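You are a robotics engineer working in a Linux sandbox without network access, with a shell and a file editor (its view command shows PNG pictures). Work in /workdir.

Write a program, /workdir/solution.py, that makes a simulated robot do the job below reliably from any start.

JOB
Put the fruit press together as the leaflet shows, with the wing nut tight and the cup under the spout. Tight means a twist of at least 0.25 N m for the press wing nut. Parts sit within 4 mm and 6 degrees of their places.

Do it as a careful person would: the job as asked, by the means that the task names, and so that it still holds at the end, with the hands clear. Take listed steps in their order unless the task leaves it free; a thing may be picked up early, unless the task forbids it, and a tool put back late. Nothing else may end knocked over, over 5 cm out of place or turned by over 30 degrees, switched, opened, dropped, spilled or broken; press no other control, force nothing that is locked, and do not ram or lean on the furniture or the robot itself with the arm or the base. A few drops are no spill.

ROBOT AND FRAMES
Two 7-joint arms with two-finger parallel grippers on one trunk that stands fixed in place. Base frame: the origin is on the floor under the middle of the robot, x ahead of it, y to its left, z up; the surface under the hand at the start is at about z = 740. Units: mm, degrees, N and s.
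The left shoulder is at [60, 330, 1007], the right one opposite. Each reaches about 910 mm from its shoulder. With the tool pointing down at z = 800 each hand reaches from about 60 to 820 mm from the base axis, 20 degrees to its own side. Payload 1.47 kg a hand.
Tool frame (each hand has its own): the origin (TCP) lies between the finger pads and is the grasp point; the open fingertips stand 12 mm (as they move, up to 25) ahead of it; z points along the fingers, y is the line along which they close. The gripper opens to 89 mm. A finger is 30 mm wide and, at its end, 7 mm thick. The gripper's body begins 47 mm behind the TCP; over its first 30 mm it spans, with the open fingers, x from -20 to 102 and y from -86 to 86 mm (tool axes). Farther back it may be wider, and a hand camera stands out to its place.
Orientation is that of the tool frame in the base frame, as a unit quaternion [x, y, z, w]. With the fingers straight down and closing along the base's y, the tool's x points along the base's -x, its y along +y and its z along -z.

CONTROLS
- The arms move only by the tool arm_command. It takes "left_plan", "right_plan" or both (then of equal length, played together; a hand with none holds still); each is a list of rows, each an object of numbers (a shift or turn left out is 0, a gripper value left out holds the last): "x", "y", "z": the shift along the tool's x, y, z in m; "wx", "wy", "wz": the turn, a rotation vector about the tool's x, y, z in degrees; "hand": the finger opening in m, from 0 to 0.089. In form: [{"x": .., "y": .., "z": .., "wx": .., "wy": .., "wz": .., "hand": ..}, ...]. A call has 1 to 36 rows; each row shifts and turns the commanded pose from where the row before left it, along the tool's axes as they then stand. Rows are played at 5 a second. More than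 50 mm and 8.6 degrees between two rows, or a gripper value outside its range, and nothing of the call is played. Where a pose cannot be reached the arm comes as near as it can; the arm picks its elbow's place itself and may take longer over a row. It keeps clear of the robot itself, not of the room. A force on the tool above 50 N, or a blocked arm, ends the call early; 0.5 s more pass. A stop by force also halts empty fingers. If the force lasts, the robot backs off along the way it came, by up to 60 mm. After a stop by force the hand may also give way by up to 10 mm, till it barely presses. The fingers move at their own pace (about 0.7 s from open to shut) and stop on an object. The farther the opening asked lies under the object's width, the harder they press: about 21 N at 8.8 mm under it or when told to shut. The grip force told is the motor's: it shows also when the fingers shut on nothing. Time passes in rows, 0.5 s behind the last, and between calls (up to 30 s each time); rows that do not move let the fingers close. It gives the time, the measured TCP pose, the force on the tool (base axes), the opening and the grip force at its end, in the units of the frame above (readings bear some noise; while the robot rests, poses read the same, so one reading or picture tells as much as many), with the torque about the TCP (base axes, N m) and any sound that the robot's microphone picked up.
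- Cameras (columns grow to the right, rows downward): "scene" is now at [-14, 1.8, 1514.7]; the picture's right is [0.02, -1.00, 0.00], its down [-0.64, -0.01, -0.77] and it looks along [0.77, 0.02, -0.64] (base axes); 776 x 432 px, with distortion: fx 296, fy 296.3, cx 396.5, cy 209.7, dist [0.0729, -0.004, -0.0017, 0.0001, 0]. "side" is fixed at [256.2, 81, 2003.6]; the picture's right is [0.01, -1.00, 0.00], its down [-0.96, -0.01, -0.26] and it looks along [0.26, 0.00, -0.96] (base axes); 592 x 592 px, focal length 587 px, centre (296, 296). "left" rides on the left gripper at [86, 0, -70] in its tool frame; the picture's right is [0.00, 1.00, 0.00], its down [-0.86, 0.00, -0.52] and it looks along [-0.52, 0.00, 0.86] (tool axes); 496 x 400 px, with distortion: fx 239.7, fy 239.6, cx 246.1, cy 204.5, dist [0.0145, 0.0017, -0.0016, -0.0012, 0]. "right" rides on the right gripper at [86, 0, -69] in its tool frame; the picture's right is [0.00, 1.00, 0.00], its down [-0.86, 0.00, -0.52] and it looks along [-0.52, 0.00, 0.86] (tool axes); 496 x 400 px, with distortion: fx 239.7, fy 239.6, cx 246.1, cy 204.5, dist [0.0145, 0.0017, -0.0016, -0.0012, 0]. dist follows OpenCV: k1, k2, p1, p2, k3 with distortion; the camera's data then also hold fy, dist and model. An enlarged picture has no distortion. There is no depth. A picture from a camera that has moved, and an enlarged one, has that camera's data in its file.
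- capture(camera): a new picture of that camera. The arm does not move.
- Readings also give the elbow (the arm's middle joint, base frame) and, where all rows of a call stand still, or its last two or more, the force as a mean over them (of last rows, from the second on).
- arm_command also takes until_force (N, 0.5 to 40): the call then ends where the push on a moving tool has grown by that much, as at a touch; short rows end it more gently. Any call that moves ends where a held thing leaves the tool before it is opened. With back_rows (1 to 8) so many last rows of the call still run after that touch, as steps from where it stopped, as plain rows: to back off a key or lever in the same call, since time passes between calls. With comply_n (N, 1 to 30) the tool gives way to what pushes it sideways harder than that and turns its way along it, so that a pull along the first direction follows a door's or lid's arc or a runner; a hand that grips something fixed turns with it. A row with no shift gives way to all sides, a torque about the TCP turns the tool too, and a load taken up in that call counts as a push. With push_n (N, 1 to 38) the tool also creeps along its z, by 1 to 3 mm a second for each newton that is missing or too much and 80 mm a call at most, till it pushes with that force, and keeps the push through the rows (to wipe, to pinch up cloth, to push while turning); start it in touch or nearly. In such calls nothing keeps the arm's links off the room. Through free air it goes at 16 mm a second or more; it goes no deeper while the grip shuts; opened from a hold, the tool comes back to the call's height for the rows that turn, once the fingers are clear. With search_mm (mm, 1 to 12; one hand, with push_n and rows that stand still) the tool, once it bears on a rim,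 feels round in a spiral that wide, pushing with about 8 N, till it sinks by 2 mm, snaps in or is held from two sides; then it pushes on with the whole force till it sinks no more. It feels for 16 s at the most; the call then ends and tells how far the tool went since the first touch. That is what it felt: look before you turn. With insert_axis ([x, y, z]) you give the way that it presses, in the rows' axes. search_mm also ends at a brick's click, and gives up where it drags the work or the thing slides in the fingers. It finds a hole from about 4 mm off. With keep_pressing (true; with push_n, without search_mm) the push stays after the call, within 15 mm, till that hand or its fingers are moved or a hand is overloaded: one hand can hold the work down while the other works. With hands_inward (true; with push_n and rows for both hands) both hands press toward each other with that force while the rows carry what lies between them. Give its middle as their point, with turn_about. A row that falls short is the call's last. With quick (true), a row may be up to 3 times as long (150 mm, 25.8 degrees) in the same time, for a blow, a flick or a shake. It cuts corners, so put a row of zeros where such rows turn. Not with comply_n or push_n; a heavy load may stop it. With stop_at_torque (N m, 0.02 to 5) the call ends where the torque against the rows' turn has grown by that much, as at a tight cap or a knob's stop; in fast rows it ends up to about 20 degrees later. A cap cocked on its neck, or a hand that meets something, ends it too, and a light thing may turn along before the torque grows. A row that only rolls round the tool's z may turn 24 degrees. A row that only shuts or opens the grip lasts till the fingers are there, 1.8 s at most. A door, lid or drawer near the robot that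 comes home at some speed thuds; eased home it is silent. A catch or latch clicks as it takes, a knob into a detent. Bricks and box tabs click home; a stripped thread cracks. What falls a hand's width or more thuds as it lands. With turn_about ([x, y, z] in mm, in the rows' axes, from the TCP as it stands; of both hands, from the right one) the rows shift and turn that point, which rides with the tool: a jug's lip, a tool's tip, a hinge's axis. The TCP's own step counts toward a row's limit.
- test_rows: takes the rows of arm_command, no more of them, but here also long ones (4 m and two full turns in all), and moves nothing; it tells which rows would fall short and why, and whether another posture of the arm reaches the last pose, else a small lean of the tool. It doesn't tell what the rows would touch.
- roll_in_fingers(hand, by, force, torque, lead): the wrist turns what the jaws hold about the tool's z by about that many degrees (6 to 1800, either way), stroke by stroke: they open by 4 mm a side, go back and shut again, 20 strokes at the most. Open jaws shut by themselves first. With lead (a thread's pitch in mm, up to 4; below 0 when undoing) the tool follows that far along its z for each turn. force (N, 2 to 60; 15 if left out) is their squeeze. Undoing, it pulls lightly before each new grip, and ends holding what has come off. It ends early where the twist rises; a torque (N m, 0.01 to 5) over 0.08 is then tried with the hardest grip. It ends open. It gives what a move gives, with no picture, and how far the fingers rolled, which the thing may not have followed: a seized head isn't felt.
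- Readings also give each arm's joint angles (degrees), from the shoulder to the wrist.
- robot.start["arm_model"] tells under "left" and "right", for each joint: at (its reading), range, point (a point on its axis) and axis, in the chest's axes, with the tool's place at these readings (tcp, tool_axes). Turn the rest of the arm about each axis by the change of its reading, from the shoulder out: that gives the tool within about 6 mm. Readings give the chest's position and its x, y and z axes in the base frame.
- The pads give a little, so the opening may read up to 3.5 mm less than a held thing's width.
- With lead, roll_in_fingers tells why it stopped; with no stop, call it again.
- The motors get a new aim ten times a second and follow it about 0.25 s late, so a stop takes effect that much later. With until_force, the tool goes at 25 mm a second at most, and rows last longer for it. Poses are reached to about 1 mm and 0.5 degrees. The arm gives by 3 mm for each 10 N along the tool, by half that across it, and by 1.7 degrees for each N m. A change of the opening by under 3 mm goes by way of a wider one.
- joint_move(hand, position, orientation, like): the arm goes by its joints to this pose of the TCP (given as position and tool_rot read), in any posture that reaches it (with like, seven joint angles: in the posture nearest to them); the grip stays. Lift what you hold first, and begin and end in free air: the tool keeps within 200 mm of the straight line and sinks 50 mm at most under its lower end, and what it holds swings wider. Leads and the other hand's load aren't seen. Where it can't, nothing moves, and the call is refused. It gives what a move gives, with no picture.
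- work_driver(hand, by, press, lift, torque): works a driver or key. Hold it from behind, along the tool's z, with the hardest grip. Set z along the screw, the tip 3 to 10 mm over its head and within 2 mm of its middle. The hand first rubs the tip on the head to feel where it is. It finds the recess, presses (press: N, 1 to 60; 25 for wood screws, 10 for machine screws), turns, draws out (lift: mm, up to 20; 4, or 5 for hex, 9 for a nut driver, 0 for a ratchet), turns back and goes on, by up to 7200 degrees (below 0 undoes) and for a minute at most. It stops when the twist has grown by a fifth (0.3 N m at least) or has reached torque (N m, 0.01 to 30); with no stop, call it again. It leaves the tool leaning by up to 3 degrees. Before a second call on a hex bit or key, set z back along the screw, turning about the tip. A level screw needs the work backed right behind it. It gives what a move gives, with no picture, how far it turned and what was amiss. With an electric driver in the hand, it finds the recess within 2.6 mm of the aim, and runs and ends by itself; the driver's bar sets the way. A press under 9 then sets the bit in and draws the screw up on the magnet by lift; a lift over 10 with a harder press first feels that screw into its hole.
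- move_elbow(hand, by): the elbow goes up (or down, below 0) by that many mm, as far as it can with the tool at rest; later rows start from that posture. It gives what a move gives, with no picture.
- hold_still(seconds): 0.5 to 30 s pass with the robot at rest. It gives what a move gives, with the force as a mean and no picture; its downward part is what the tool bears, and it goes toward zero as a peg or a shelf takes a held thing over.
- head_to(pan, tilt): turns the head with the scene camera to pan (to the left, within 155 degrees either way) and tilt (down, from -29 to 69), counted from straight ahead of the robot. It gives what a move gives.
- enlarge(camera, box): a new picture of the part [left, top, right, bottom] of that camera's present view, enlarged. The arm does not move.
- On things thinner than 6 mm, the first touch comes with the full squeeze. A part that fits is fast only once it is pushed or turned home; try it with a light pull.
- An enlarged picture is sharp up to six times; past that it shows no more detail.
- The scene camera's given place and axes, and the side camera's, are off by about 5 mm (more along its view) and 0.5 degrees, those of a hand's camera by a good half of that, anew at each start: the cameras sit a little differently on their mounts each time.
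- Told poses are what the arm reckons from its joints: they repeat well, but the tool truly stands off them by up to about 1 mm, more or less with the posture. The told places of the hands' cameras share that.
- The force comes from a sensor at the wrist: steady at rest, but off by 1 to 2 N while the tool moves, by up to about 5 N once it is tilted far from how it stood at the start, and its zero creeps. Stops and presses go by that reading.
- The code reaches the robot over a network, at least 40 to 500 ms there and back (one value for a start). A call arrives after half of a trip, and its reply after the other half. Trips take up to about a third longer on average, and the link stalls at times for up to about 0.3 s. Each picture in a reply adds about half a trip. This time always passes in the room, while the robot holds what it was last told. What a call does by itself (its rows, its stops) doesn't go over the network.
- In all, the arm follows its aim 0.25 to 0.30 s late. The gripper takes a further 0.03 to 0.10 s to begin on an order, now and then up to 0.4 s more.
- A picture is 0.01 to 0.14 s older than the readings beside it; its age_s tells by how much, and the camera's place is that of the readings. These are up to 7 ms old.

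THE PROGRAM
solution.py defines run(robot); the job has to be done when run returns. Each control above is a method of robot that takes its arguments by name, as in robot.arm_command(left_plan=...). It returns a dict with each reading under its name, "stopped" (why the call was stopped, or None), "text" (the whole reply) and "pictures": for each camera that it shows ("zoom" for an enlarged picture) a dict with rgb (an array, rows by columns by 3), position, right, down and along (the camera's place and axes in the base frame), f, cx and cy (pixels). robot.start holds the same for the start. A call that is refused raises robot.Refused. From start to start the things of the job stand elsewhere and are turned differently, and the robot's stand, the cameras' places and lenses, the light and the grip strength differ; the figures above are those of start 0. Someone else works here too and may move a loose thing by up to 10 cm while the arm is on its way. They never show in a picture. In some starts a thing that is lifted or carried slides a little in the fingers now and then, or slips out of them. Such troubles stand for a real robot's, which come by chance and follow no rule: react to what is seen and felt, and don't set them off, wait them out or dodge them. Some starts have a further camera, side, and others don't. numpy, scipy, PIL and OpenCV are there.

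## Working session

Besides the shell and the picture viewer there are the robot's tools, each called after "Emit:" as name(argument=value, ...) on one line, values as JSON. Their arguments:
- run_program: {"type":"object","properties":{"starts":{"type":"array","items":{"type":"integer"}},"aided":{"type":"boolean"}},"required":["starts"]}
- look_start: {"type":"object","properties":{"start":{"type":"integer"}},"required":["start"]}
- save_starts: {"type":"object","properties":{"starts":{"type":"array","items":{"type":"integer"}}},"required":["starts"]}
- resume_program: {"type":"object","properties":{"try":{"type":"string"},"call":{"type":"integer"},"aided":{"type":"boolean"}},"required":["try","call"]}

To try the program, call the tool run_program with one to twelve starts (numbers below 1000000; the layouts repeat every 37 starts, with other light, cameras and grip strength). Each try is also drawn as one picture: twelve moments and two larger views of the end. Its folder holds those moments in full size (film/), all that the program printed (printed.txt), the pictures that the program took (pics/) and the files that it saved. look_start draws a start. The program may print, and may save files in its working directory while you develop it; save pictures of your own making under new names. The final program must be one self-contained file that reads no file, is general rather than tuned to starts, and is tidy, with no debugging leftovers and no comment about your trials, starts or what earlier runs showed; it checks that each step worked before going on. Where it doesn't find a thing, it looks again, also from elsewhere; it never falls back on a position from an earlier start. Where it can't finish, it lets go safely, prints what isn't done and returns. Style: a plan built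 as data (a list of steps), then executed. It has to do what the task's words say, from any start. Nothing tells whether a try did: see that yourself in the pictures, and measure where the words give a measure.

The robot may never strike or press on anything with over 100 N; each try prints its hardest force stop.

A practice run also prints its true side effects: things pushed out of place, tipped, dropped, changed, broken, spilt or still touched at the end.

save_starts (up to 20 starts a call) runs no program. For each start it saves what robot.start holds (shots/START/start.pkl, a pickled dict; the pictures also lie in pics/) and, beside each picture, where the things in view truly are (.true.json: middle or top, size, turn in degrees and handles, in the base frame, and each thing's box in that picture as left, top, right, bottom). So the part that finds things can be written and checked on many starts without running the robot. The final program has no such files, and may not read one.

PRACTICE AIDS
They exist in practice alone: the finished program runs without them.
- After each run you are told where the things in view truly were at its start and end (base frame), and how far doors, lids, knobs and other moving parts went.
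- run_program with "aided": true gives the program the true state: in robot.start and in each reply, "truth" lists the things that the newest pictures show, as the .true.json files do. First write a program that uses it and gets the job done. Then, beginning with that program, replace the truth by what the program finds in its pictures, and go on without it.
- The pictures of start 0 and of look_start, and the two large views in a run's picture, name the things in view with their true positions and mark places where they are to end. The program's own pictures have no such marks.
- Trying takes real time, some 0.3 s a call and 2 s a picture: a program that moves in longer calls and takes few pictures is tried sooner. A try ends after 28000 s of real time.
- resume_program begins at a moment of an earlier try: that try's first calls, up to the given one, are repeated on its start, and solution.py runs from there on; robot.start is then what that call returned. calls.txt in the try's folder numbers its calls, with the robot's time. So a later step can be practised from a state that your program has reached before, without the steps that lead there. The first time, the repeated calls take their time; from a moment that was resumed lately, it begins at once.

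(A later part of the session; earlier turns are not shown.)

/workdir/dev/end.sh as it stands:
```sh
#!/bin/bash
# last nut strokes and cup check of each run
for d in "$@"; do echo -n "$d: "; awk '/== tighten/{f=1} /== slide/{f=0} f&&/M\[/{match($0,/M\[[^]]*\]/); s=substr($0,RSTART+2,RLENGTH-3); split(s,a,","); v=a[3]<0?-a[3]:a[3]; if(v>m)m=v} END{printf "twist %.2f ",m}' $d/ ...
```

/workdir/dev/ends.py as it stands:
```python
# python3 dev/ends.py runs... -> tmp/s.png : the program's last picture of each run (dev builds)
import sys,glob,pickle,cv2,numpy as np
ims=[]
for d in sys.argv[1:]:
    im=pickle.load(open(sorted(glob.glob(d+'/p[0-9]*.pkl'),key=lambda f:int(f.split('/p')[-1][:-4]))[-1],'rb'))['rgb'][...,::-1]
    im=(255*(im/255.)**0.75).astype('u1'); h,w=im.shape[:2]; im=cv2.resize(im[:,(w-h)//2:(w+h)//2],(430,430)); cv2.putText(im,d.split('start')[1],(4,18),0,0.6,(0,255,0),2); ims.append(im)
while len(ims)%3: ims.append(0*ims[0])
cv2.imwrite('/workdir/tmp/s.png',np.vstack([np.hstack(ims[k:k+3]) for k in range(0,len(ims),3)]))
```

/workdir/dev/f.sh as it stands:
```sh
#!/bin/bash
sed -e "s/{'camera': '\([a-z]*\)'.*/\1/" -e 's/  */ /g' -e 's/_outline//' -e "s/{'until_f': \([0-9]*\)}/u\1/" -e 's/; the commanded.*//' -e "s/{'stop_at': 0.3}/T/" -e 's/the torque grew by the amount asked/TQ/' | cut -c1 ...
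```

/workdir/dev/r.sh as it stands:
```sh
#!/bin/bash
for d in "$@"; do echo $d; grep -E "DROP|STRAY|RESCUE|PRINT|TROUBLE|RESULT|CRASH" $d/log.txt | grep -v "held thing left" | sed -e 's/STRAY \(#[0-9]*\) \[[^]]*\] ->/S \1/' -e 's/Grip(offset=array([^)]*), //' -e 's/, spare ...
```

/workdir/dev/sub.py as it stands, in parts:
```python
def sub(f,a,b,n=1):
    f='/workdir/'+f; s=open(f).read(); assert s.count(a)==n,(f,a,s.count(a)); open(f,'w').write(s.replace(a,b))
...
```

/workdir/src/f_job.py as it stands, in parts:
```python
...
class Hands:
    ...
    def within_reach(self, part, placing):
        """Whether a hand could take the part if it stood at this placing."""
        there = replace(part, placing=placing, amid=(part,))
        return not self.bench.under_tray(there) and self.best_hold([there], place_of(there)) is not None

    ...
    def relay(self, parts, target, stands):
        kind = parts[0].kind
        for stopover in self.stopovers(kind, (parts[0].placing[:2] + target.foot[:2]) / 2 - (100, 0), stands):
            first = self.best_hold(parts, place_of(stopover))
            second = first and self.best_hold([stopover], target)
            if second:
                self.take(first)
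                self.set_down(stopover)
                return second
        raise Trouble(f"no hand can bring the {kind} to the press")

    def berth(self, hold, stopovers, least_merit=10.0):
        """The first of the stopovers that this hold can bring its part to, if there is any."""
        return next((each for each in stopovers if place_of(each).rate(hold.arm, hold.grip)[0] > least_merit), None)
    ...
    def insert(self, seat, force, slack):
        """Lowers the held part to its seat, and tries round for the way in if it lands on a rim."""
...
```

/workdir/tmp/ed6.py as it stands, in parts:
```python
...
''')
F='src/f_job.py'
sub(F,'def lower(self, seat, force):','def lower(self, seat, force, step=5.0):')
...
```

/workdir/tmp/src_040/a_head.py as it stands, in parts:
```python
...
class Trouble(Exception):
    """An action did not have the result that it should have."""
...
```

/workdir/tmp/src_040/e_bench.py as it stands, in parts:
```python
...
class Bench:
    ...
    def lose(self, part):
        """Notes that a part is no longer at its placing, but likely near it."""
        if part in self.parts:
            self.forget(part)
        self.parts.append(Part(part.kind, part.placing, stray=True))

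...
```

```bash
cd /workdir && cat src/d_arm.py
```

```text
# ---------------------------------------------------------------------------- the robot

class Link:
    """Calls the robot and keeps its newest readings."""

    def __init__(self, robot):
        self.robot = robot
        self.readings = robot.start

    def call(self, control, **arguments):
        try:
            reply = getattr(self.robot, control)(**arguments)
        except self.robot.Refused as refusal:
            raise Trouble(f"{control} was refused: {refusal}") from refusal
        if "left_position" in reply:
            self.readings = reply
        return reply

    def picture(self, camera, box=None):
        if box is None:
            return self.call("capture", camera=camera)["pictures"][camera]
        return self.call("enlarge", camera=camera, box=box)["pictures"]["zoom"]


NO_LOAD = np.zeros((0, 3))


@dataclass
class Posture:
    """For each of some poses: the distance from shoulder to wrist, the wrist's three angles, and
    balls along the links, the elbow last."""
    stretch: np.ndarray
    swivel: np.ndarray
    bend: np.ndarray
    roll: np.ndarray
    balls: np.ndarray


class Arm:
    UPPER, FORE, WRIST, HAND = 297.7, 351.2, 76.0, 247.0
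    STRETCH = 646.0
    ROLL_RANGE = 163.0
    BALL_RADII = np.array([50.0, 50, 58, 58, 52, 52, 55, 65])

    def __init__(self, link, room, side):
        self.link, self.room, self.side = link, room, side
        start = link.robot.start
        self.shoulder = np.add(start["chest position"], start["arm_model"][side]["point"][1])
        self.sign = 1 if side == "left" else -1
        self.other = None
        self.load = NO_LOAD
        self.opening = 89.0
        self.mount = np.zeros(6)
        self.press = None
        self.parked = False
        self.aim = np.zeros(6)
        self.resync()
        self.lens = View(start["pictures"][side])
        self.eye = (self.lens.eye - self.aim[:3]) @ axes_of(self.aim)
        self.eye_axes = axes_of(self.aim).T @ self.lens.axes

    def reading(self, name):
        return np.array(self.link.readings[f"{self.side}_{name}"], float)

    @property
    def pose(self):
        """The measured pose, with its yaw counted like that of the commanded one."""
        angles = Rotation.from_quat(self.reading("tool_rot")).as_euler("ZYX", degrees=True)
        angles = self.aim[3:] + wrap(angles - [0, 0, 180] - self.aim[3:])
        return np.r_[self.reading("position"), angles]

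    def resync(self):
        """Takes the measured pose for the commanded one, with its yaw counted as the wrist is turned."""
        self.aim = self.pose
        last_joint = self.reading("joint angles")[6] * self.sign
        self.aim[3] += 360 * round((last_joint - self.posture(self.aim[None]).roll[0]) / 360)

    @property
    def twist(self):
        """The torque with which the hand turns clockwise about its own axis."""
        return -float(self.reading("moment") @ axes_of(self.aim)[:, 2])

    @property
    def width(self):
        return float(self.reading("grip_width"))

    # ---- what the arm can do

    def posture(self, poses):
        """How the arm would stand at these poses, with its elbow up."""
        axes = axes_of(poses)
        tool = axes[..., 2]
        hub = poses[:, :3] - self.HAND * tool
        inward = square_to(self.shoulder - hub, tool)
        for _ in range(3):
            wrist = hub + self.WRIST * inward
            stretch = length(wrist - self.shoulder)
            along = unit(wrist - self.shoulder)
            above = square_to(UP, along)
            span = np.clip(stretch, 100, self.STRETCH)[:, None]
            ahead = (self.UPPER ** 2 - self.FORE ** 2 + span ** 2) / (2 * span)
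            elbow = self.shoulder + ahead * along + np.sqrt(self.UPPER ** 2 - ahead ** 2) * above
            hinge, chord = np.cross(above, along), unit(wrist - elbow)
            forearm = 0.975 * chord + 0.221 * np.cross(hinge, chord)
            inward = -square_to(forearm, tool)
        nominal = poses[:, 3] - bearing(poses[:, :3] - self.shoulder)
        roll = np.degrees(np.arctan2(-dot(inward, axes[..., 1]), -dot(inward, axes[..., 0])))
        swivel, bend = angle_between(hinge, np.cross(forearm, tool)), angle_between(forearm, tool)
        across = 45 * np.cross(tool, inward)
        balls = [hub + 30 * tool, hub - 20 * tool, wrist + across, wrist - across,
                 *(wrist - back * forearm for back in (80, 160, 240)), elbow]
        return Posture(stretch, swivel, bend, nominal + wrap(roll - nominal), np.stack(balls, 1))

    def ease(self, poses):
        """How far the poses lie inside the arm's limits (about in mm); below 0 is outside."""
        arm, slope = self.posture(poses), angle_between(axes_of(poses)[..., 2], -UP)
        angles = [self.ROLL_RANGE - np.abs(arm.roll), 75 - arm.swivel, arm.bend - 20, 150 - arm.bend, 68 - slope]
        return np.min([self.STRETCH - arm.stretch, arm.stretch - 215, 2 * np.min(angles, axis=0)], axis=0)

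    def unwound(self, poses):
        """The same poses with their yaw in the turn that the wrist can take."""
        poses = np.array(poses, float, ndmin=2)
        poses[:, 3] -= 360 * np.round(self.posture(poses).roll / 360)
        return poses

    def body(self, poses, opening, load):
        """The hand, its load and the links as points with radii."""
        points = np.vstack([hand_points(opening), load])
        hand = poses[:, None, :3] + points @ axes_of(poses).transpose(0, 2, 1)
        return np.hstack([hand, self.posture(poses).balls]), np.r_[np.zeros(len(points)), self.BALL_RADII]

    def gaps(self, points, radii, ignore=()):
        """The least gaps to the room and to the other arm's shoulder."""
        shoulder = Prism(self.other.shoulder, 1300, 120)
        return np.minimum(self.room.clearance(points, radii, ignore), (shoulder.distance(points) - radii).min(1))

    def clearance(self, poses):
        points, radii = self.body(poses, self.opening, self.load)
        gap = self.gaps(points, radii)
        other = self.other.aim[None]
        hand = other[0, :3] - np.outer([30, 110], axes_of(other)[0, :, 2])
        for ball, radius in zip([*hand, *self.other.posture(other).balls[0]], [100, 100, *self.BALL_RADII]):
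            gap = np.minimum(gap, (length(points[:, ::4] - ball) - radius - 20).min(1))
        return gap

    def merit(self, ways, opening, ignore=()):
        """How well the empty hand could follow each way (ways by poses by 6); below 0 it cannot."""
        merit = np.minimum(self.ease(ways.reshape(-1, 6)).reshape(ways.shape[:2]).min(1) - 1, 35)
        able = merit > 0
        if able.any():
            points, radii = self.body(ways[able].reshape(-1, 6), opening, NO_LOAD)
            gaps = self.gaps(points, radii, ("table", *ignore))
            gaps[(points[..., 2] - radii).min(1) < TABLE + 1] = 0
            merit[able] = np.minimum(merit[able], 4 * (gaps.reshape(-1, ways.shape[1]).min(1) - 2.5))
        return merit

    def route(self, goal, margin=14.0):
        """Via poses of the shortest of a family of clear ways to the goal, the goal included.

        If none keeps the margin, a closer one is taken.
        """
        ends = np.array([self.aim, goal])
        end_ease, end_gaps = self.ease(ends), self.clearance(ends)
        least_ease = min(0.0, end_ease.min() - 1)
        if end_ease[1] < min(end_ease[0], 0) - 10 or end_gaps[1] < min(end_gaps[0], 0) - 5:
            raise Trouble(f"the {self.side} hand cannot go to {goal.round()}")

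        def clear(start, end):
            poses = between(start, end, 14, 6)
            if self.ease(poses).min() < least_ease:
                return False
            away = length(poses[:, None, :3] - ends[:, :3]) + 2 * length(poses[:, None, 3:] - ends[:, 3:])
            needed = np.minimum(margin, (end_gaps - 1 + 0.15 * away).min(1))
            return all((self.clearance(poses[k::3]) >= needed[k::3]).all()
                       for k in range(min(3, len(poses))))

        def exits(end):
            back = bearing(self.shoulder - end[:3])
            shifts = [rise * UP + pull * heading(back) + side * heading(back + 90)
                      for rise in (0, 50, 110, 180, 260, 340) for pull in (-90, 0, 70, 170)
                      for side in (0, -130, 130)]
            poses = np.array([moved(end, shift) for shift in shifts])
            return list(poses[self.ease(poses) >= least_ease])

        def cost(*poses):
            changes = np.diff(poses, axis=0)
            return np.hypot(length(changes[:, :3]), length(changes[:, 3:])).sum()

        if clear(self.aim, goal):
            return [goal]
        firsts = [pose for pose in exits(self.aim) if clear(self.aim, pose)]
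        lasts = [pose for pose in exits(goal) if clear(pose, goal)]
        pairs = sorted(itertools.product(firsts, lasts), key=lambda pair: cost(self.aim, *pair, goal))
        for first, last in pairs:
            if clear(first, last):
                return [first, last, goal]
        if margin > 4:
            return self.route(goal, 4.0)
        raise Trouble(f"the {self.side} hand has no clear way to {goal.round()}")

    # ---- moving

    def rows(self, poses, start=None):
        poses = np.array([self.aim if start is None else start, *poses])
        axes = axes_of(poses)
        shifts = np.einsum("ni,nij->nj", np.diff(poses[:, :3], axis=0), axes[:-1]) / 1000
        turns = Rotation.from_matrix(axes[:-1].transpose(0, 2, 1) @ axes[1:]).as_rotvec(degrees=True)
        return [dict(zip(("x", "y", "z", "wx", "wy", "wz"), map(float, (*shift, *turn))))
                for shift, turn in zip(shifts, turns)]

    def play(self, poses, opening=None, **options):
        """Plays the poses and tells why the arm stopped early, if it did."""
        for first in range(0, len(poses), 36):
            part = poses[first:first + 36]
            rows = self.rows(part)
            if opening is not None:
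                rows[0]["hand"], self.opening = opening / 1000, opening
            stopped = self.link.call("arm_command", **{f"{self.side}_plan": rows}, **options)["stopped"]
            start, self.aim = self.aim, part[-1].copy()
            if stopped or length(self.pose - self.aim) > 15:
                self.aim = self.nearest_on([start, *part])
                return stopped or "it fell short"
        return None

    def nearest_on(self, poses):
        """The pose on this way that lies nearest to the measured one."""
        fine = np.vstack([poses[0], *(between(a, b, 0.2, 0.2) for a, b in itertools.pairwise(poses))])
        offset = fine - self.pose
        offset[:, 3] = wrap(offset[:, 3])
        return fine[np.argmin(length(offset))]

    def move(self, *goals, step=40.0, opening=None):
        """Straight moves through free air, with a short rest at each corner."""
        legs = [[*between(a, b, step, 8.0), b] for a, b in itertools.pairwise([self.aim, *goals])]
        self.arrive(self.play(np.vstack(legs), opening))

    def arrive(self, stopped):
        """Checks a move through free air, and makes up for what the commanded pose has drifted."""
        goal = self.aim
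        if not stopped and length(self.pose - goal) > 2.5:
            self.aim = self.pose
            stopped = self.play([*between(self.aim, goal, 10, 8), goal], until_force=10)
        offset = self.pose - goal
        if stopped or length(offset[:3]) > 4:
            self.resync()
            raise Trouble(f"the {self.side} hand did not arrive: {stopped or 'it fell short'}")
        self.aim += 0.4 * offset

    def swing(self, pose):
        """A move by the joints, high over the table, that ends with the elbow up."""
        stretch, _, bend, roll, balls = (value[0] for value in astuple(self.posture(pose[None])))
        outward, upper = bearing(balls[2] + balls[3] - 2 * self.shoulder), balls[-1] - self.shoulder
        tilt = math.degrees(math.atan2(upper @ heading(outward), upper[2]))
        knee = math.acos((self.UPPER ** 2 + self.FORE ** 2 - stretch ** 2) / (2 * self.UPPER * self.FORE))
        like = [-self.sign * outward, tilt - 10, 0, 203 - math.degrees(knee), 0, bend, self.sign * roll]
        reply = self.link.call("joint_move", hand=self.side, position=pose[:3].tolist(),
                               orientation=Rotation.from_matrix(axes_of(pose)).as_quat().tolist(),
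                               like=[float(angle) for angle in like])
        self.aim = pose.copy()
        self.arrive(reply["stopped"])

    def aloft(self, pose):
        """The pose high over this one from which the arm may swing."""
        offset = at(pose - [*self.shoulder, 0, 0, 0], 0)
        place = self.shoulder + unit(offset) * np.clip(length(offset), 300, 520)
        return self.unwound(pose_of(at(place, 1130), pose[3]))[0]

    def travel(self, goal, opening=None):
        if self.parked:
            self.parked = False
            self.swing(self.aloft(goal))
        self.move(*self.route(goal), opening=opening)
        if length(self.reading("elbow") - self.posture(self.aim[None]).balls[0, -1]) > 70:
            self.link.call("move_elbow", hand=self.side, by=200.0)

    def park(self):
        """Takes the hand up and as far to its own side as the room lets it."""
        angles = self.sign * np.array([65.0, 45.0, 25.0, 10.0, 0.0])
        poses = np.array([pose_of(at(self.shoulder + 300 * heading(a), 1200), a, -15) for a in angles])
        pose = poses[np.argmax(self.room.clearance(*self.body(poses, 89.0, self.load)))]
        if length(pose - self.aim) > 10:
            if self.aim[2] < 1100:
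                self.move(*self.route(self.aloft(self.aim)))
            self.swing(pose)
        self.parked = True

    def feel(self, goal, force, step=5.0, **options):
        """A slow straight move that ends at a touch; tells whether it did."""
        return bool(self.play(between(self.aim, goal, step, 4), until_force=force, **options))

    def search(self, push, reach):
        """Presses down and feels round for an opening."""
        down = (-UP @ axes_of(self.aim)).tolist()
        self.link.call("arm_command", **{f"{self.side}_plan": [{}, {}]},
                       push_n=push, search_mm=reach, insert_axis=down)
        self.aim = moved(self.pose, -0.3 * push * UP)

    def wipe(self, shift, push):
        """A slow move on which the hand keeps pressing down."""
        rows = self.rows(between(self.aim, moved(self.aim, shift), 4, 8))
        self.link.call("arm_command", **{f"{self.side}_plan": rows},
                       push_n=push, insert_axis=(-UP @ axes_of(self.aim)).tolist())
        self.resync()

    def grip(self, opening):
        self.link.call("arm_command", **{f"{self.side}_plan": [{"hand": opening / 1000}]})
        self.opening = max(opening, self.width)

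    # ---- looking

    def lens_at(self, pose):
        """The hand's camera as it would stand at this pose."""
        axes = axes_of(pose)
        self.lens.told = pose[:3] + axes @ self.eye, axes @ self.eye_axes
        self.lens.remount(self.mount)
        return self.lens

    def vantage(self, points, z, yaw, shift=0.0):
        """A pose at this height, with about this yaw, from which the camera sees all the points."""
        middle = at(points.mean(0), z) + shift
        pulls, sides, rises = (0, 30, 60, 100, 150, 210, -50, -100), (0, 70, -70), (0, 40, 90, 160)
        options = np.array(list(itertools.product(pulls, sides, rises, range(-180, 180, 20), (0, -25, 25), [0])))
        costs = np.abs(options) @ (1, 4, 1.5, 0.8, 2, 0) + 8 * np.maximum(options[:, 4], 0)
        options = options[np.argsort(costs, kind="stable")]
        shifts = options[:, :3] @ turn_of(placing_of(middle, yaw=bearing(self.shoulder - middle))).T
        poses = self.unwound(pose_of(middle, yaw) + np.c_[shifts, options[:, 3:]])
        for pose in poses[self.ease(poses) > 8]:
            lens = self.lens_at(pose)
            above_fingers = lens.project(points)[:, 1].max() < lens.centre[1] + 0.18 * lens.focal[1]
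            if above_fingers and lens.shows(points).all() and self.clearance(pose[None])[0] > 14:
                return pose
        raise Trouble(f"the {self.side} hand cannot look at {middle.round()}")

    def look(self, points=None):
        """A picture from the hand, enlarged round the points if there are any."""
        box = None if points is None else self.lens_at(self.pose).box_round(points)
        return View(self.link.picture(self.side, box), self.mount)
```

```bash
cd /workdir && ls shots | sort -n | tr '\n' ' '; echo; cat dev/dryall.sh; cat dev/e.py; cat dev/log.py
```

```text
0 1 2 3 4 5 6 7 8 9 10 11 12 13 14 15 16 17 18 19 
#!/bin/bash
cd /workdir; export OMP_NUM_THREADS=1 OPENBLAS_NUM_THREADS=1
(timeout 560 python3 dev/dry.py $1 $2 0 2 4 6 7 8 10 12 14 16 > tmp/d1.txt 2>&1 &  timeout 560 python3 dev/dry.py $1 $2 1 3 5 9 11 13 15 17 18 19 > tmp/d2.txt 2>&1; wait); sort -n tmp/d1.txt tmp/d2.txt
_bring = Hands.bring
def bring(self, target):
    seat = _bring(self, target); arm = self.hold.arm
    pts = arm.pose[:3] + np.vstack([arm.load, arm.load + [10, 10, 0], arm.load - [10, 10, 0]]) @ axes_of(arm.pose).T
    if INHAND:
        arm.look(pts); _pk.dump((arm.load, self.hold.grip.offset, self.hold.part.kind, arm.mount, arm.pose), open("h%03d.pkl" % Link.n, "wb"))
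        mid = (arm.pose[:3] + arm.load @ axes_of(arm.pose).T); mid = (mid.max(0) + mid.min(0)) / 2
        near = sorted(LAST[0].get("truth") or [], key=lambda t: length(np.array(t["centre"]) - mid))[:1]
        for t in near: log("   INHAND", self.hold.part.kind, t["name"], ((t["centre"] - mid) @ turn_of(placing_of((0, 0), 0, arm.pose[3]))).round(1), "tilt", t["tilt"])
    return seat
Hands.bring = bring
INHAND = False
_leave = Fork.leave
def leave(self):
    _leave(self); self.arm.look(); log("   NUTPIC", self.middle, self.arm.mount)
Fork.leave = leave
_release = Hands.release
def release(self, spare, rise):
    h = self.hold; _release(self, spare, rise)
    if h.part.kind in ("nut",) or h.part.kind in ("plate", "washer") and rise > 50: h.arm.look(); log("   AFTER", h.part.kind, h.arm.press, h.arm.mount)
Hands.release = release
_print = print
def print(*a): _print(*a); log("PRINT", *a)
def run(robot):
    job = Job(robot) if STATE is None else load_state(robot)
    for k, step in enumerate(PLAN + [LAST_STEP]):
        if k < getattr(job, "done", 0): continue
        log("==", step.name); t = _tm.time()
        try: ok = carry_out(job, step)
        except Exception as e: print("CRASH", step.name, repr(e)); log(_tb.format_exc()); return
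        if not ok: print("GAVE UP", step.name); save_state(job); return
        job.done = k + 1; log("real %.0f" % (_tm.time() - t)); save_state(job)
    job.bench.link.picture("scene", View(job.bench.link.picture("scene"), job.bench.head_mount).box_round(np.vstack([around(job.bench.press, 180, z) for z in (740, 990)])))

# ======== dev only
import pickle as _pk, time as _tm
_logf = open('log.txt', 'w', buffering=1)
def log(*a): _logf.write(" ".join(map(str, a)) + "\n")
_call = Link.call
LAST = [None]
def _logged(self, control, **a):
    r = _call(self, control, **a)
    Link.n = getattr(Link, "n", 0) + 1; LAST[0] = r
    for k, p in r.get("pictures", {}).items():
        q = dict(p); q["cam"] = a.get("camera"); q["truth"] = r.get("truth"); q["readings"] = {k: v for k, v in self.readings.items() if k not in ("pictures", "text", "truth", "arm_model")}
        _pk.dump(q, open("p%03d.pkl" % Link.n, "wb"))
    if control == "arm_command":
        h = "left" if "left_plan" in a else "right"
        e = Rotation.from_quat(r[h + "_tool_rot"]).as_euler("ZYX", degrees=True); e[2] = wrap(e[2] - 180)
        extra = [l for l in r["text"].split("\n") if not l.startswith(("left_", "right_", "time_s", "chest", "head", "stopped in")) and "joints allow" not in l]
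        if abs(e[1]) + abs(e[2]) > 42: extra.append(np.round(r[h + "_joint angles"]).astype(int).tolist())
        log("  #%d t%.0f %s n%d %s p%s e%s F%s M%s w%s %s %s" % (Link.n, r["time_s"], h[0], len(a[h + "_plan"]), {k[:7]: v for k, v in a.items() if "plan" not in k and k != "insert_axis"} or "", r[h + "_position"], e.round(1), r[h + "_force"], r[h + "_moment"], r[h + "_grip_width"], (r["stopped"] or "").replace("the force on the tool changed by as much as was asked; the commanded pose now", "TOUCH@").split("@")[0].replace("stopped in ", "").replace(" (right hand)", "").replace(" (left hand)", "")[:200], extra or ""))
    else:
        log("  #%d %s %s" % (Link.n, control, {k: np.round(v).tolist() if k in ("position", "pan") else v for k, v in a.items() if k not in ("orientation", "like")}), *([r["stopped"]] if r.get("stopped") else []))
    return r
Link.call = _logged
np.set_printoptions(suppress=True, linewidth=200, precision=2)
import sys as _sys, types as _ty, io as _io, base64 as _b64, zlib as _zl, traceback as _tb
def _register():
    m = _ty.ModuleType("sol"); m.__dict__.update(globals()); _sys.modules["sol"] = m
    for v in list(globals().values()):
        if isinstance(v, type) and v.__module__ in (__name__, "builtins", "sol") and v.__name__ in globals() and getattr(v, "__qualname__", "") not in dir(__builtins__) and not v.__module__.startswith(("scipy", "coll")):
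            try: v.__module__ = "sol"
            except TypeError: pass
def save_state(job):
    _register(); link = job.bench.link; robot, readings = link.robot, link.readings; link.robot = link.readings = None
    ims = [a.lens.image for a in job.bench.arms]
    for a in job.bench.arms: a.lens.image = None
    try: _pk.dump(job, open("state_%d.pkl" % Link.n, "wb"))
    finally: link.robot, link.readings = robot, readings
    log("STATE", Link.n)
def load_state(robot):
    _register(); job = _pk.loads(_zl.decompress(_b64.b64decode(STATE))); Link.n = STATE_N
    job.bench.link.robot, job.bench.link.readings = robot, robot.start
    for a in job.bench.arms: log("resumed off", (a.pose - a.aim).round(1)); a.aim = a.pose
    return job
def truth(job, *names):
    for t in job.bench.link.readings.get("truth", []):
        if any(n in t.get("name", "") for n in names): log("   truth", t)
_fit, _best_fit = fit, best_fit
def best_fit(view, outline, guess, *a, **k):
    global fit
    keep, fit = fit, _fit
    r = _best_fit(view, outline, guess, *a, **k); fit = keep
    log("   fit", getattr(outline, "func", outline).__name__, r[0][:6].round(1), "moved", (r[0] - guess)[:4].round(1), "share %.2f" % r[1]); return r
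def fit(views, outline, guess, *a, **k):
    r = _fit(views, outline, guess, *a, **k); log("   fit", outline.__name__, r[0][:6].round(1), "moved", (r[0] - guess)[:4].round(1), "share %.2f" % r[1]); return r
_bfit = Body.fit
def _body_fit(self, views, guess):
    global fit
    keep, fit = fit, _fit
    p, sh = _bfit(self, views, guess); fit = keep; c = p[:3] + turn_of(p) @ UP * self.edges[:, 2].max() / 2
    t = min(LAST[0].get("truth") or [dict(centre=(0, 0, 0), name="", tilt=0)], key=lambda t: length(t["centre"] - c))
    log("   STRAY #%d" % Link.n, guess.round(1).tolist(), "->", p.round(1), "share %.2f tilt %.0f" % (sh, length(upright(p)[1])), "| truth", t["name"], (c - t["centre"]).round(1), t["tilt"]); return p, sh
Body.fit = _body_fit
_take = Hands.take
def _logged_take(self, hold, *a):
    if hold.part.stray: log("   RESCUE", hold.arm.side, hold.grip, "worth %.0f" % hold.worth); save_state(JOB[0]) if "JOB" in globals() else None
    return _take(self, hold, *a)
Hands.take = _logged_take
```

```bash
cd /workdir && cat dev/sub.py && python3 - <<'E'
import sys; sys.path.insert(0,'dev')
from sub import sub
sub('src/f_job.py','''                return second
        raise Trouble(f"no hand can bring the {kind} to the press")
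''','''                return second
        if kind != "slat" and not self.within_reach(parts[0], parts[0].placing):
            self.bench.lose(parts[0])
        raise Trouble(f"no hand can bring the {kind} to the press")
''')
E
diff -r src tmp/src_040; dev/mk.sh dev/e.py && echo ok
```

```text
def sub(f,a,b,n=1):
    f='/workdir/'+f; s=open(f).read(); assert s.count(a)==n,(f,a,s.count(a)); open(f,'w').write(s.replace(a,b))
def cut(f,a,b,new):
    "replace from the start of a up to the start of b"
    f='/workdir/'+f; s=open(f).read(); assert s.count(a)==1,(f,a,s.count(a)); i=s.index(a); j=s.index(b,i) if b else len(s); open(f,'w').write(s[:i]+new+s[j:])
diff -r src/f_job.py tmp/src_040/f_job.py
45d44
< RARE_LEANS = (-6, -18, -32, -45, -52, 10, 26, 46, 52)
150c149
<     def holds(self, parts, target, spare=WIDE, leans=LEANS):
---
>     def holds(self, parts, target, spare=WIDE):
154c153
<         for arm, grip in itertools.product(self.bench.arms, grips_for(parts[0].kind, spare, leans)):
---
>         for arm, grip in itertools.product(self.bench.arms, grips_for(parts[0].kind, spare)):
163,168c162,163
<         """The best hold, if there is any; where room is short, with a narrow opening or an unusual lean."""
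<         for spare, leans in ((WIDE, LEANS), (NARROW, LEANS + RARE_LEANS)):
<             holds = list(self.holds(parts, target, spare, leans))
<             if holds:
<                 return max(holds, key=lambda hold: hold.worth)
<         return None
---
>         holds = list(self.holds(parts, target)) or self.holds(parts, target, NARROW)
>         return max(holds, key=lambda hold: hold.worth, default=None)
209,210d203
<         if kind != "slat" and not self.within_reach(parts[0], parts[0].placing):
<             self.bench.lose(parts[0])
ok
```

Emit:
run_program(starts=[1001,2], aided=true)

```text
start 1001: the program ran to its end; ended at 886 s after 386 calls; force stops 0; side effects: none; picture: runs/041_start1001/film.png
truly, at the start (base frame, mm): fruit press base middle [399.0, 249.0, 857.0], turned -90.0 degrees; press slat middle [369.0, 625.0, 803.0], turned -90.0 degrees; press slat middle [369.0, 565.0, 803.0], turned -90.0 degrees; press slat middle [369.0, 505.0, 803.0], turned -90.0 degrees; press slat middle [369.0, 445.0, 803.0], turned -90.0 degrees; press slat middle [435.0, 625.0, 803.0], turned -90.0 degrees; press slat middle [435.0, 565.0, 803.0], turned -90.0 degrees; press slat middle [435.0, 505.0, 803.0], turned -90.0 degrees; press slat middle [435.0, 445.0, 803.0], turned -90.0 degrees; press slat middle [501.0, 625.0, 803.0], turned -90.0 degrees; press slat middle [501.0, 565.0, 803.0], turned -90.0 degrees; press slat middle [501.0, 505.0, 803.0], turned -90.0 degrees; press slat middle [501.0, 445.0, 803.0], turned -90.0 degrees; pressing plate middle [347.0, -143.0, 760.0], turned 0.0 degrees; spacer block middle [310.0, 23.0, 755.0], turned -139.0 degrees; spacer block middle [582.0, 167.0, 755.0], turned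 -143.0 degrees
truly, at the end (base frame, mm): fruit press base middle [399.0, 249.0, 857.0], turned -90.0 degrees; press slat middle [435.0, 347.0, 873.0], turned 150.0 degrees; press slat middle [460.0, 252.0, 873.0], turned -121.0 degrees; press slat middle [434.0, 226.0, 873.0], turned -150.0 degrees; press slat middle [400.0, 217.0, 873.0], turned 180.0 degrees; press slat middle [329.0, 287.0, 873.0], turned 90.0 degrees; press slat middle [400.0, 357.0, 873.0], turned 180.0 degrees; press slat middle [461.0, 321.0, 873.0], turned 120.0 degrees; press slat middle [469.0, 286.0, 873.0], turned 90.0 degrees; press slat middle [365.0, 226.0, 873.0], turned 150.0 degrees; press slat middle [339.0, 252.0, 873.0], turned 120.0 degrees; press slat middle [339.0, 322.0, 873.0], turned -120.0 degrees; press slat middle [364.0, 347.0, 873.0], turned -150.0 degrees; pressing plate middle [400.0, 287.0, 836.0], turned -90.0 degrees; spacer block middle [400.0, 287.0, 871.0], turned 141.0 degrees; spacer block middle [400.0, 287.0, 931.0], turned -133.0 degrees
stand slat 10 in its pocket: the left hand did not arrive: stopped in row 16 (left hand): the held thing left the tool; the commanded pose is now the measured one
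put the washer on the spindle: the washer has moved out of the hand's reach

start 2: the program ran to its end; ended at 954 s after 412 calls; force stops 0; side effects: none; picture: runs/041_start2/film.png
truly, at the start (base frame, mm): fruit press base middle [399.0, 249.0, 857.0], turned -90.0 degrees; press slat middle [369.0, 625.0, 803.0], turned -90.0 degrees; press slat middle [369.0, 565.0, 803.0], turned -90.0 degrees; press slat middle [369.0, 505.0, 803.0], turned -90.0 degrees; press slat middle [369.0, 445.0, 803.0], turned -90.0 degrees; press slat middle [435.0, 625.0, 803.0], turned -90.0 degrees; press slat middle [435.0, 565.0, 803.0], turned -90.0 degrees; press slat middle [435.0, 505.0, 803.0], turned -90.0 degrees; press slat middle [435.0, 445.0, 803.0], turned -90.0 degrees; press slat middle [501.0, 625.0, 803.0], turned -90.0 degrees; press slat middle [501.0, 565.0, 803.0], turned -90.0 degrees; press slat middle [501.0, 505.0, 803.0], turned -90.0 degrees; press slat middle [501.0, 445.0, 803.0], turned -90.0 degrees; pressing plate middle [347.0, -143.0, 760.0], turned 0.0 degrees; spacer block middle [310.0, 23.0, 755.0], turned -139.0 degrees; spacer block middle [582.0, 167.0, 755.0], turned -143.0 degrees
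truly, at the end (base frame, mm): fruit press base middle [399.0, 249.0, 857.0], turned -90.0 degrees; press slat middle [434.0, 347.0, 873.0], turned 150.0 degrees; press slat middle [460.0, 252.0, 873.0], turned -120.0 degrees; press slat middle [434.0, 226.0, 873.0], turned -150.0 degrees; press slat middle [399.0, 217.0, 873.0], turned 180.0 degrees; press slat middle [330.0, 288.0, 873.0], turned 90.0 degrees; press slat middle [400.0, 357.0, 873.0], turned 180.0 degrees; press slat middle [460.0, 322.0, 873.0], turned 120.0 degrees; press slat middle [469.0, 287.0, 873.0], turned 90.0 degrees; press slat middle [365.0, 227.0, 873.0], turned 150.0 degrees; press slat middle [339.0, 252.0, 873.0], turned 120.0 degrees; press slat middle [339.0, 322.0, 873.0], turned -120.0 degrees; press slat middle [365.0, 348.0, 873.0], turned -150.0 degrees; pressing plate middle [399.0, 288.0, 836.0], turned -89.0 degrees; spacer block middle [399.0, 288.0, 871.0], turned 141.0 degrees; spacer block middle [400.0, 287.0, 931.0], turned -137.0 degrees
put spacer 3 on the spindle: the left hand did not arrive: stopped in row 3 (left hand): the held thing left the tool; the commanded pose is now the measured one
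fit the hoop over the slats: the hoop slipped out of the fingers
slide the cup under the spout: the cup has been moved
```

```bash
cd /workdir; dev/r.sh runs/041*; dev/end.sh runs/041*; python3 dev/ends.py runs/041*
```

```text
runs/041_start1001
 S #216 [ 405 551 761 -153 0 0.1] 0.83 tilt 1 | [ 0 -0 -0.5] 0
 RESCUE left lean=0, width=10, low=99, skew=0 worth 4
 S #277 [399 287 919 -0 0 -0.1] 0.96 tilt 0 | truth spacer block [-0 0 -4.7] 0
PRINT put the washer on the spindle: the washer has moved out of the hand's reach
runs/041_start2
 S #106 [576 157 768 63 -0 179.4] 0.82 tilt 179 | truth spacer block [ 0 1 -1.8] 0
PRINT fit the hoop over the slats: the hoop slipped out of the fingers
 S #280 [ 572 -193 739 32 -0 -0 ] 0.76 tilt 0 | [ 138 -419 -125.8] 0
 S #301 [400 288 918 -0 0 0.1] 0.98 tilt 0 | truth spacer block [ 0 1 -5.1] 0
PRINT slide the cup under the spout: the cup has been moved
runs/041_start1001: twist 0.66  fit cup [399.7 142.1 756. 0. 0. 0. ] moved [ 0.6 -0. 0. 0. ] share 0.77
runs/041_start2: twist 0.64  fit cup [397.9 142.9 756. 0. 0. 0. ] moved [-0.6 0.3 0. 0. ] share 0.90
```

View /workdir/tmp/s.png

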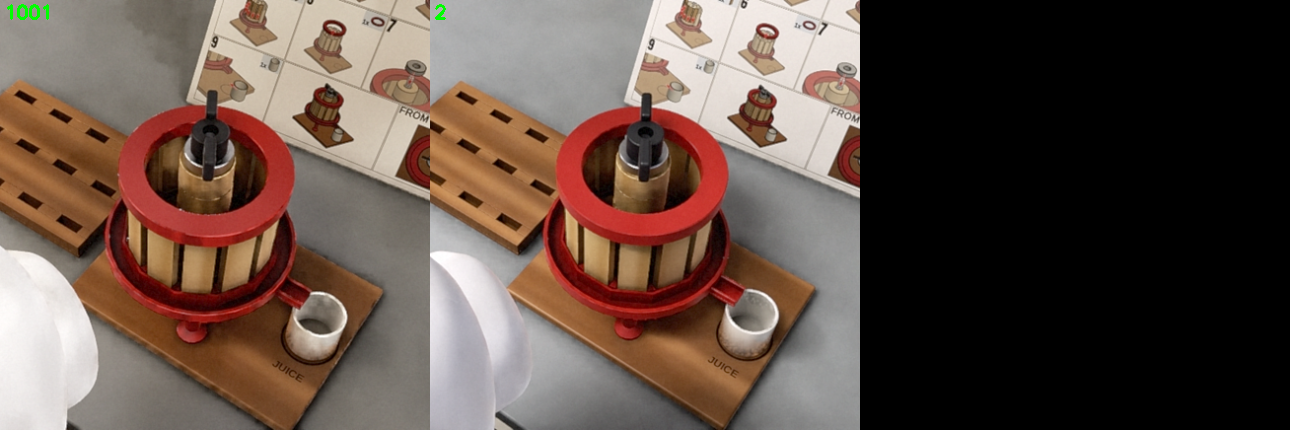

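```bash
cd /workdir && for r in runs/041_start1001 runs/041_start2 runs/040_start39 runs/040_start48 runs/040_start9029; do echo $r; ls -l --time-style=full-iso $r | awk '{print $7,$9}' | sort | sed -n '2p;$p'; grep '^real' $r/log.txt | awk '{s+=$2} END {print "real total", s}'; done; grep -n -B12 -A12 'hoop slipped' runs/041_start2/log.txt | cut -c1-220 | head -50; nproc; uptime
```

```text
runs/041_start1001
00:00:00.000000000 calls.txt
05:33:35.654115461 film
real total 1479
runs/041_start2
00:00:00.000000000 calls.txt
05:35:05.198118734 film
real total 1575
runs/040_start39
00:00:00.000000000 calls.txt
05:02:37.978047565 film
real total 1038
runs/040_start48
00:00:00.000000000 calls.txt
05:00:52.442043708 film
real total 1595
runs/040_start9029
00:00:00.000000000 calls.txt
04:57:58.226037340 film
real total 1389
357-real 45
358-STATE 253
359-== fit the hoop over the slats
360-  #254 t611 l n17  p[537.3, -150.8, 896.2] e[29.7  0.  -0.1] F[0.5, -0.3, 0.0] M[0.03, 0.07, 0.01] w18.9  
361-  #255 enlarge {'camera': 'left', 'box': [172, 7, 456, 236]}
362-   fit hoop_outline [ 576.  -198.2  740.     0.     0.     0. ] moved [ 0.5 -0.2  0.   0. ] share 0.80
363-  #256 t613 l n4  p[564.4, -129.1, 787.9] e[10.1  0.1  0.4] F[0.5, -0.2, 0.1] M[0.02, 0.06, 0.0] w50.8  
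364-  #257 capture {'camera': 'left'}
365-   fit hoop_outline [ 575.8 -199.3  740.     0.     0.     0. ] moved [-0.2 -1.1  0.   0. ] share 0.69
366-  #258 t614 l n5 {'until_f': 4} p[565.0, -129.0, 766.6] e[10.1 -0.1 -0. ] F[0.6, 0.0, 0.0] M[0.0, 0.09, 0.01] w50.8  
367-  #259 t616 l n1  p[564.8, -129.4, 766.6] e[10.  -0.1 -0.1] F[0.4, -0.7, -0.1] M[-0.14, 0.0, -0.04] w26.0  
368-  #260 t617 l n3  p[564.1, -128.6, 811.7] e[10.1 -0.1 -0.1] F[0.5, -0.1, 0.0] M[0.0, 0.06, 0.01] w0.0  
369:PRINT fit the hoop over the slats: the hoop slipped out of the fingers
370-  #261 t618 l n1  p[564.1, -128.5, 811.0] e[10.1 -0.1 -0. ] F[0.6, -0.3, -0.1] M[0.04, 0.08, 0.0] w0.0 row 1: the held thing left the tool; the commanded pose is now the measured one 
371-  #262 t619 l n1  p[564.1, -128.5, 811.0] e[10.1 -0.1 -0. ] F[0.5, -0.4, 0.0] M[0.05, 0.07, 0.01] w35.9  
372-  #263 t620 l n2  p[564.0, -128.5, 841.5] e[10.1 -0.1 -0. ] F[0.6, -0.3, -0.3] M[0.03, 0.07, 0.01] w35.9  
373-  #264 t624 l n14  p[399.5, 288.2, 1040.3] e[-7.  -0.  -0.1] F[0.4, -0.2, 0.2] M[0.02, 0.05, 0.01] w35.9  
374-  #265 enlarge {'camera': 'left', 'box': [131, 34, 362, 220]}
375-   fit tray_outline [400.  287.5 740.  270.1   0.    0. ] moved [ 0.4 -0.5  0.  -0. ] share 0.39
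376-  #266 t626 l n4  p[399.5, 288.5, 1129.8] e[-7.  -0.  -0.1] F[0.7, -0.2, 0.0] M[0.02, 0.08, 0.01] w35.9  
377-  #267 joint_move {'hand': 'left', 'position': [187.0, 602.0, 1200.0]}
378-  #268 joint_move {'hand': 'right', 'position': [543.0, -137.0, 1130.0]}
379-  #269 t632 r n4  p[563.9, -128.4, 1019.7] e[-93.4  -0.   -0.2] F[0.3, 0.0, -0.3] M[-0.01, 0.05, 0.0] w88.8  
380-  #270 capture {'camera': 'right'}
381-  #271 t636 r n16  p[564.2, -128.2, 1020.4] e[22.   0.  -0.1] F[0.4, -0.2, -0.5] M[0.03, 0.06, 0.01] w88.8  
2
 05:35:37 up 19:48,  0 users,  load average: 0.16, 0.09, 0.18
```

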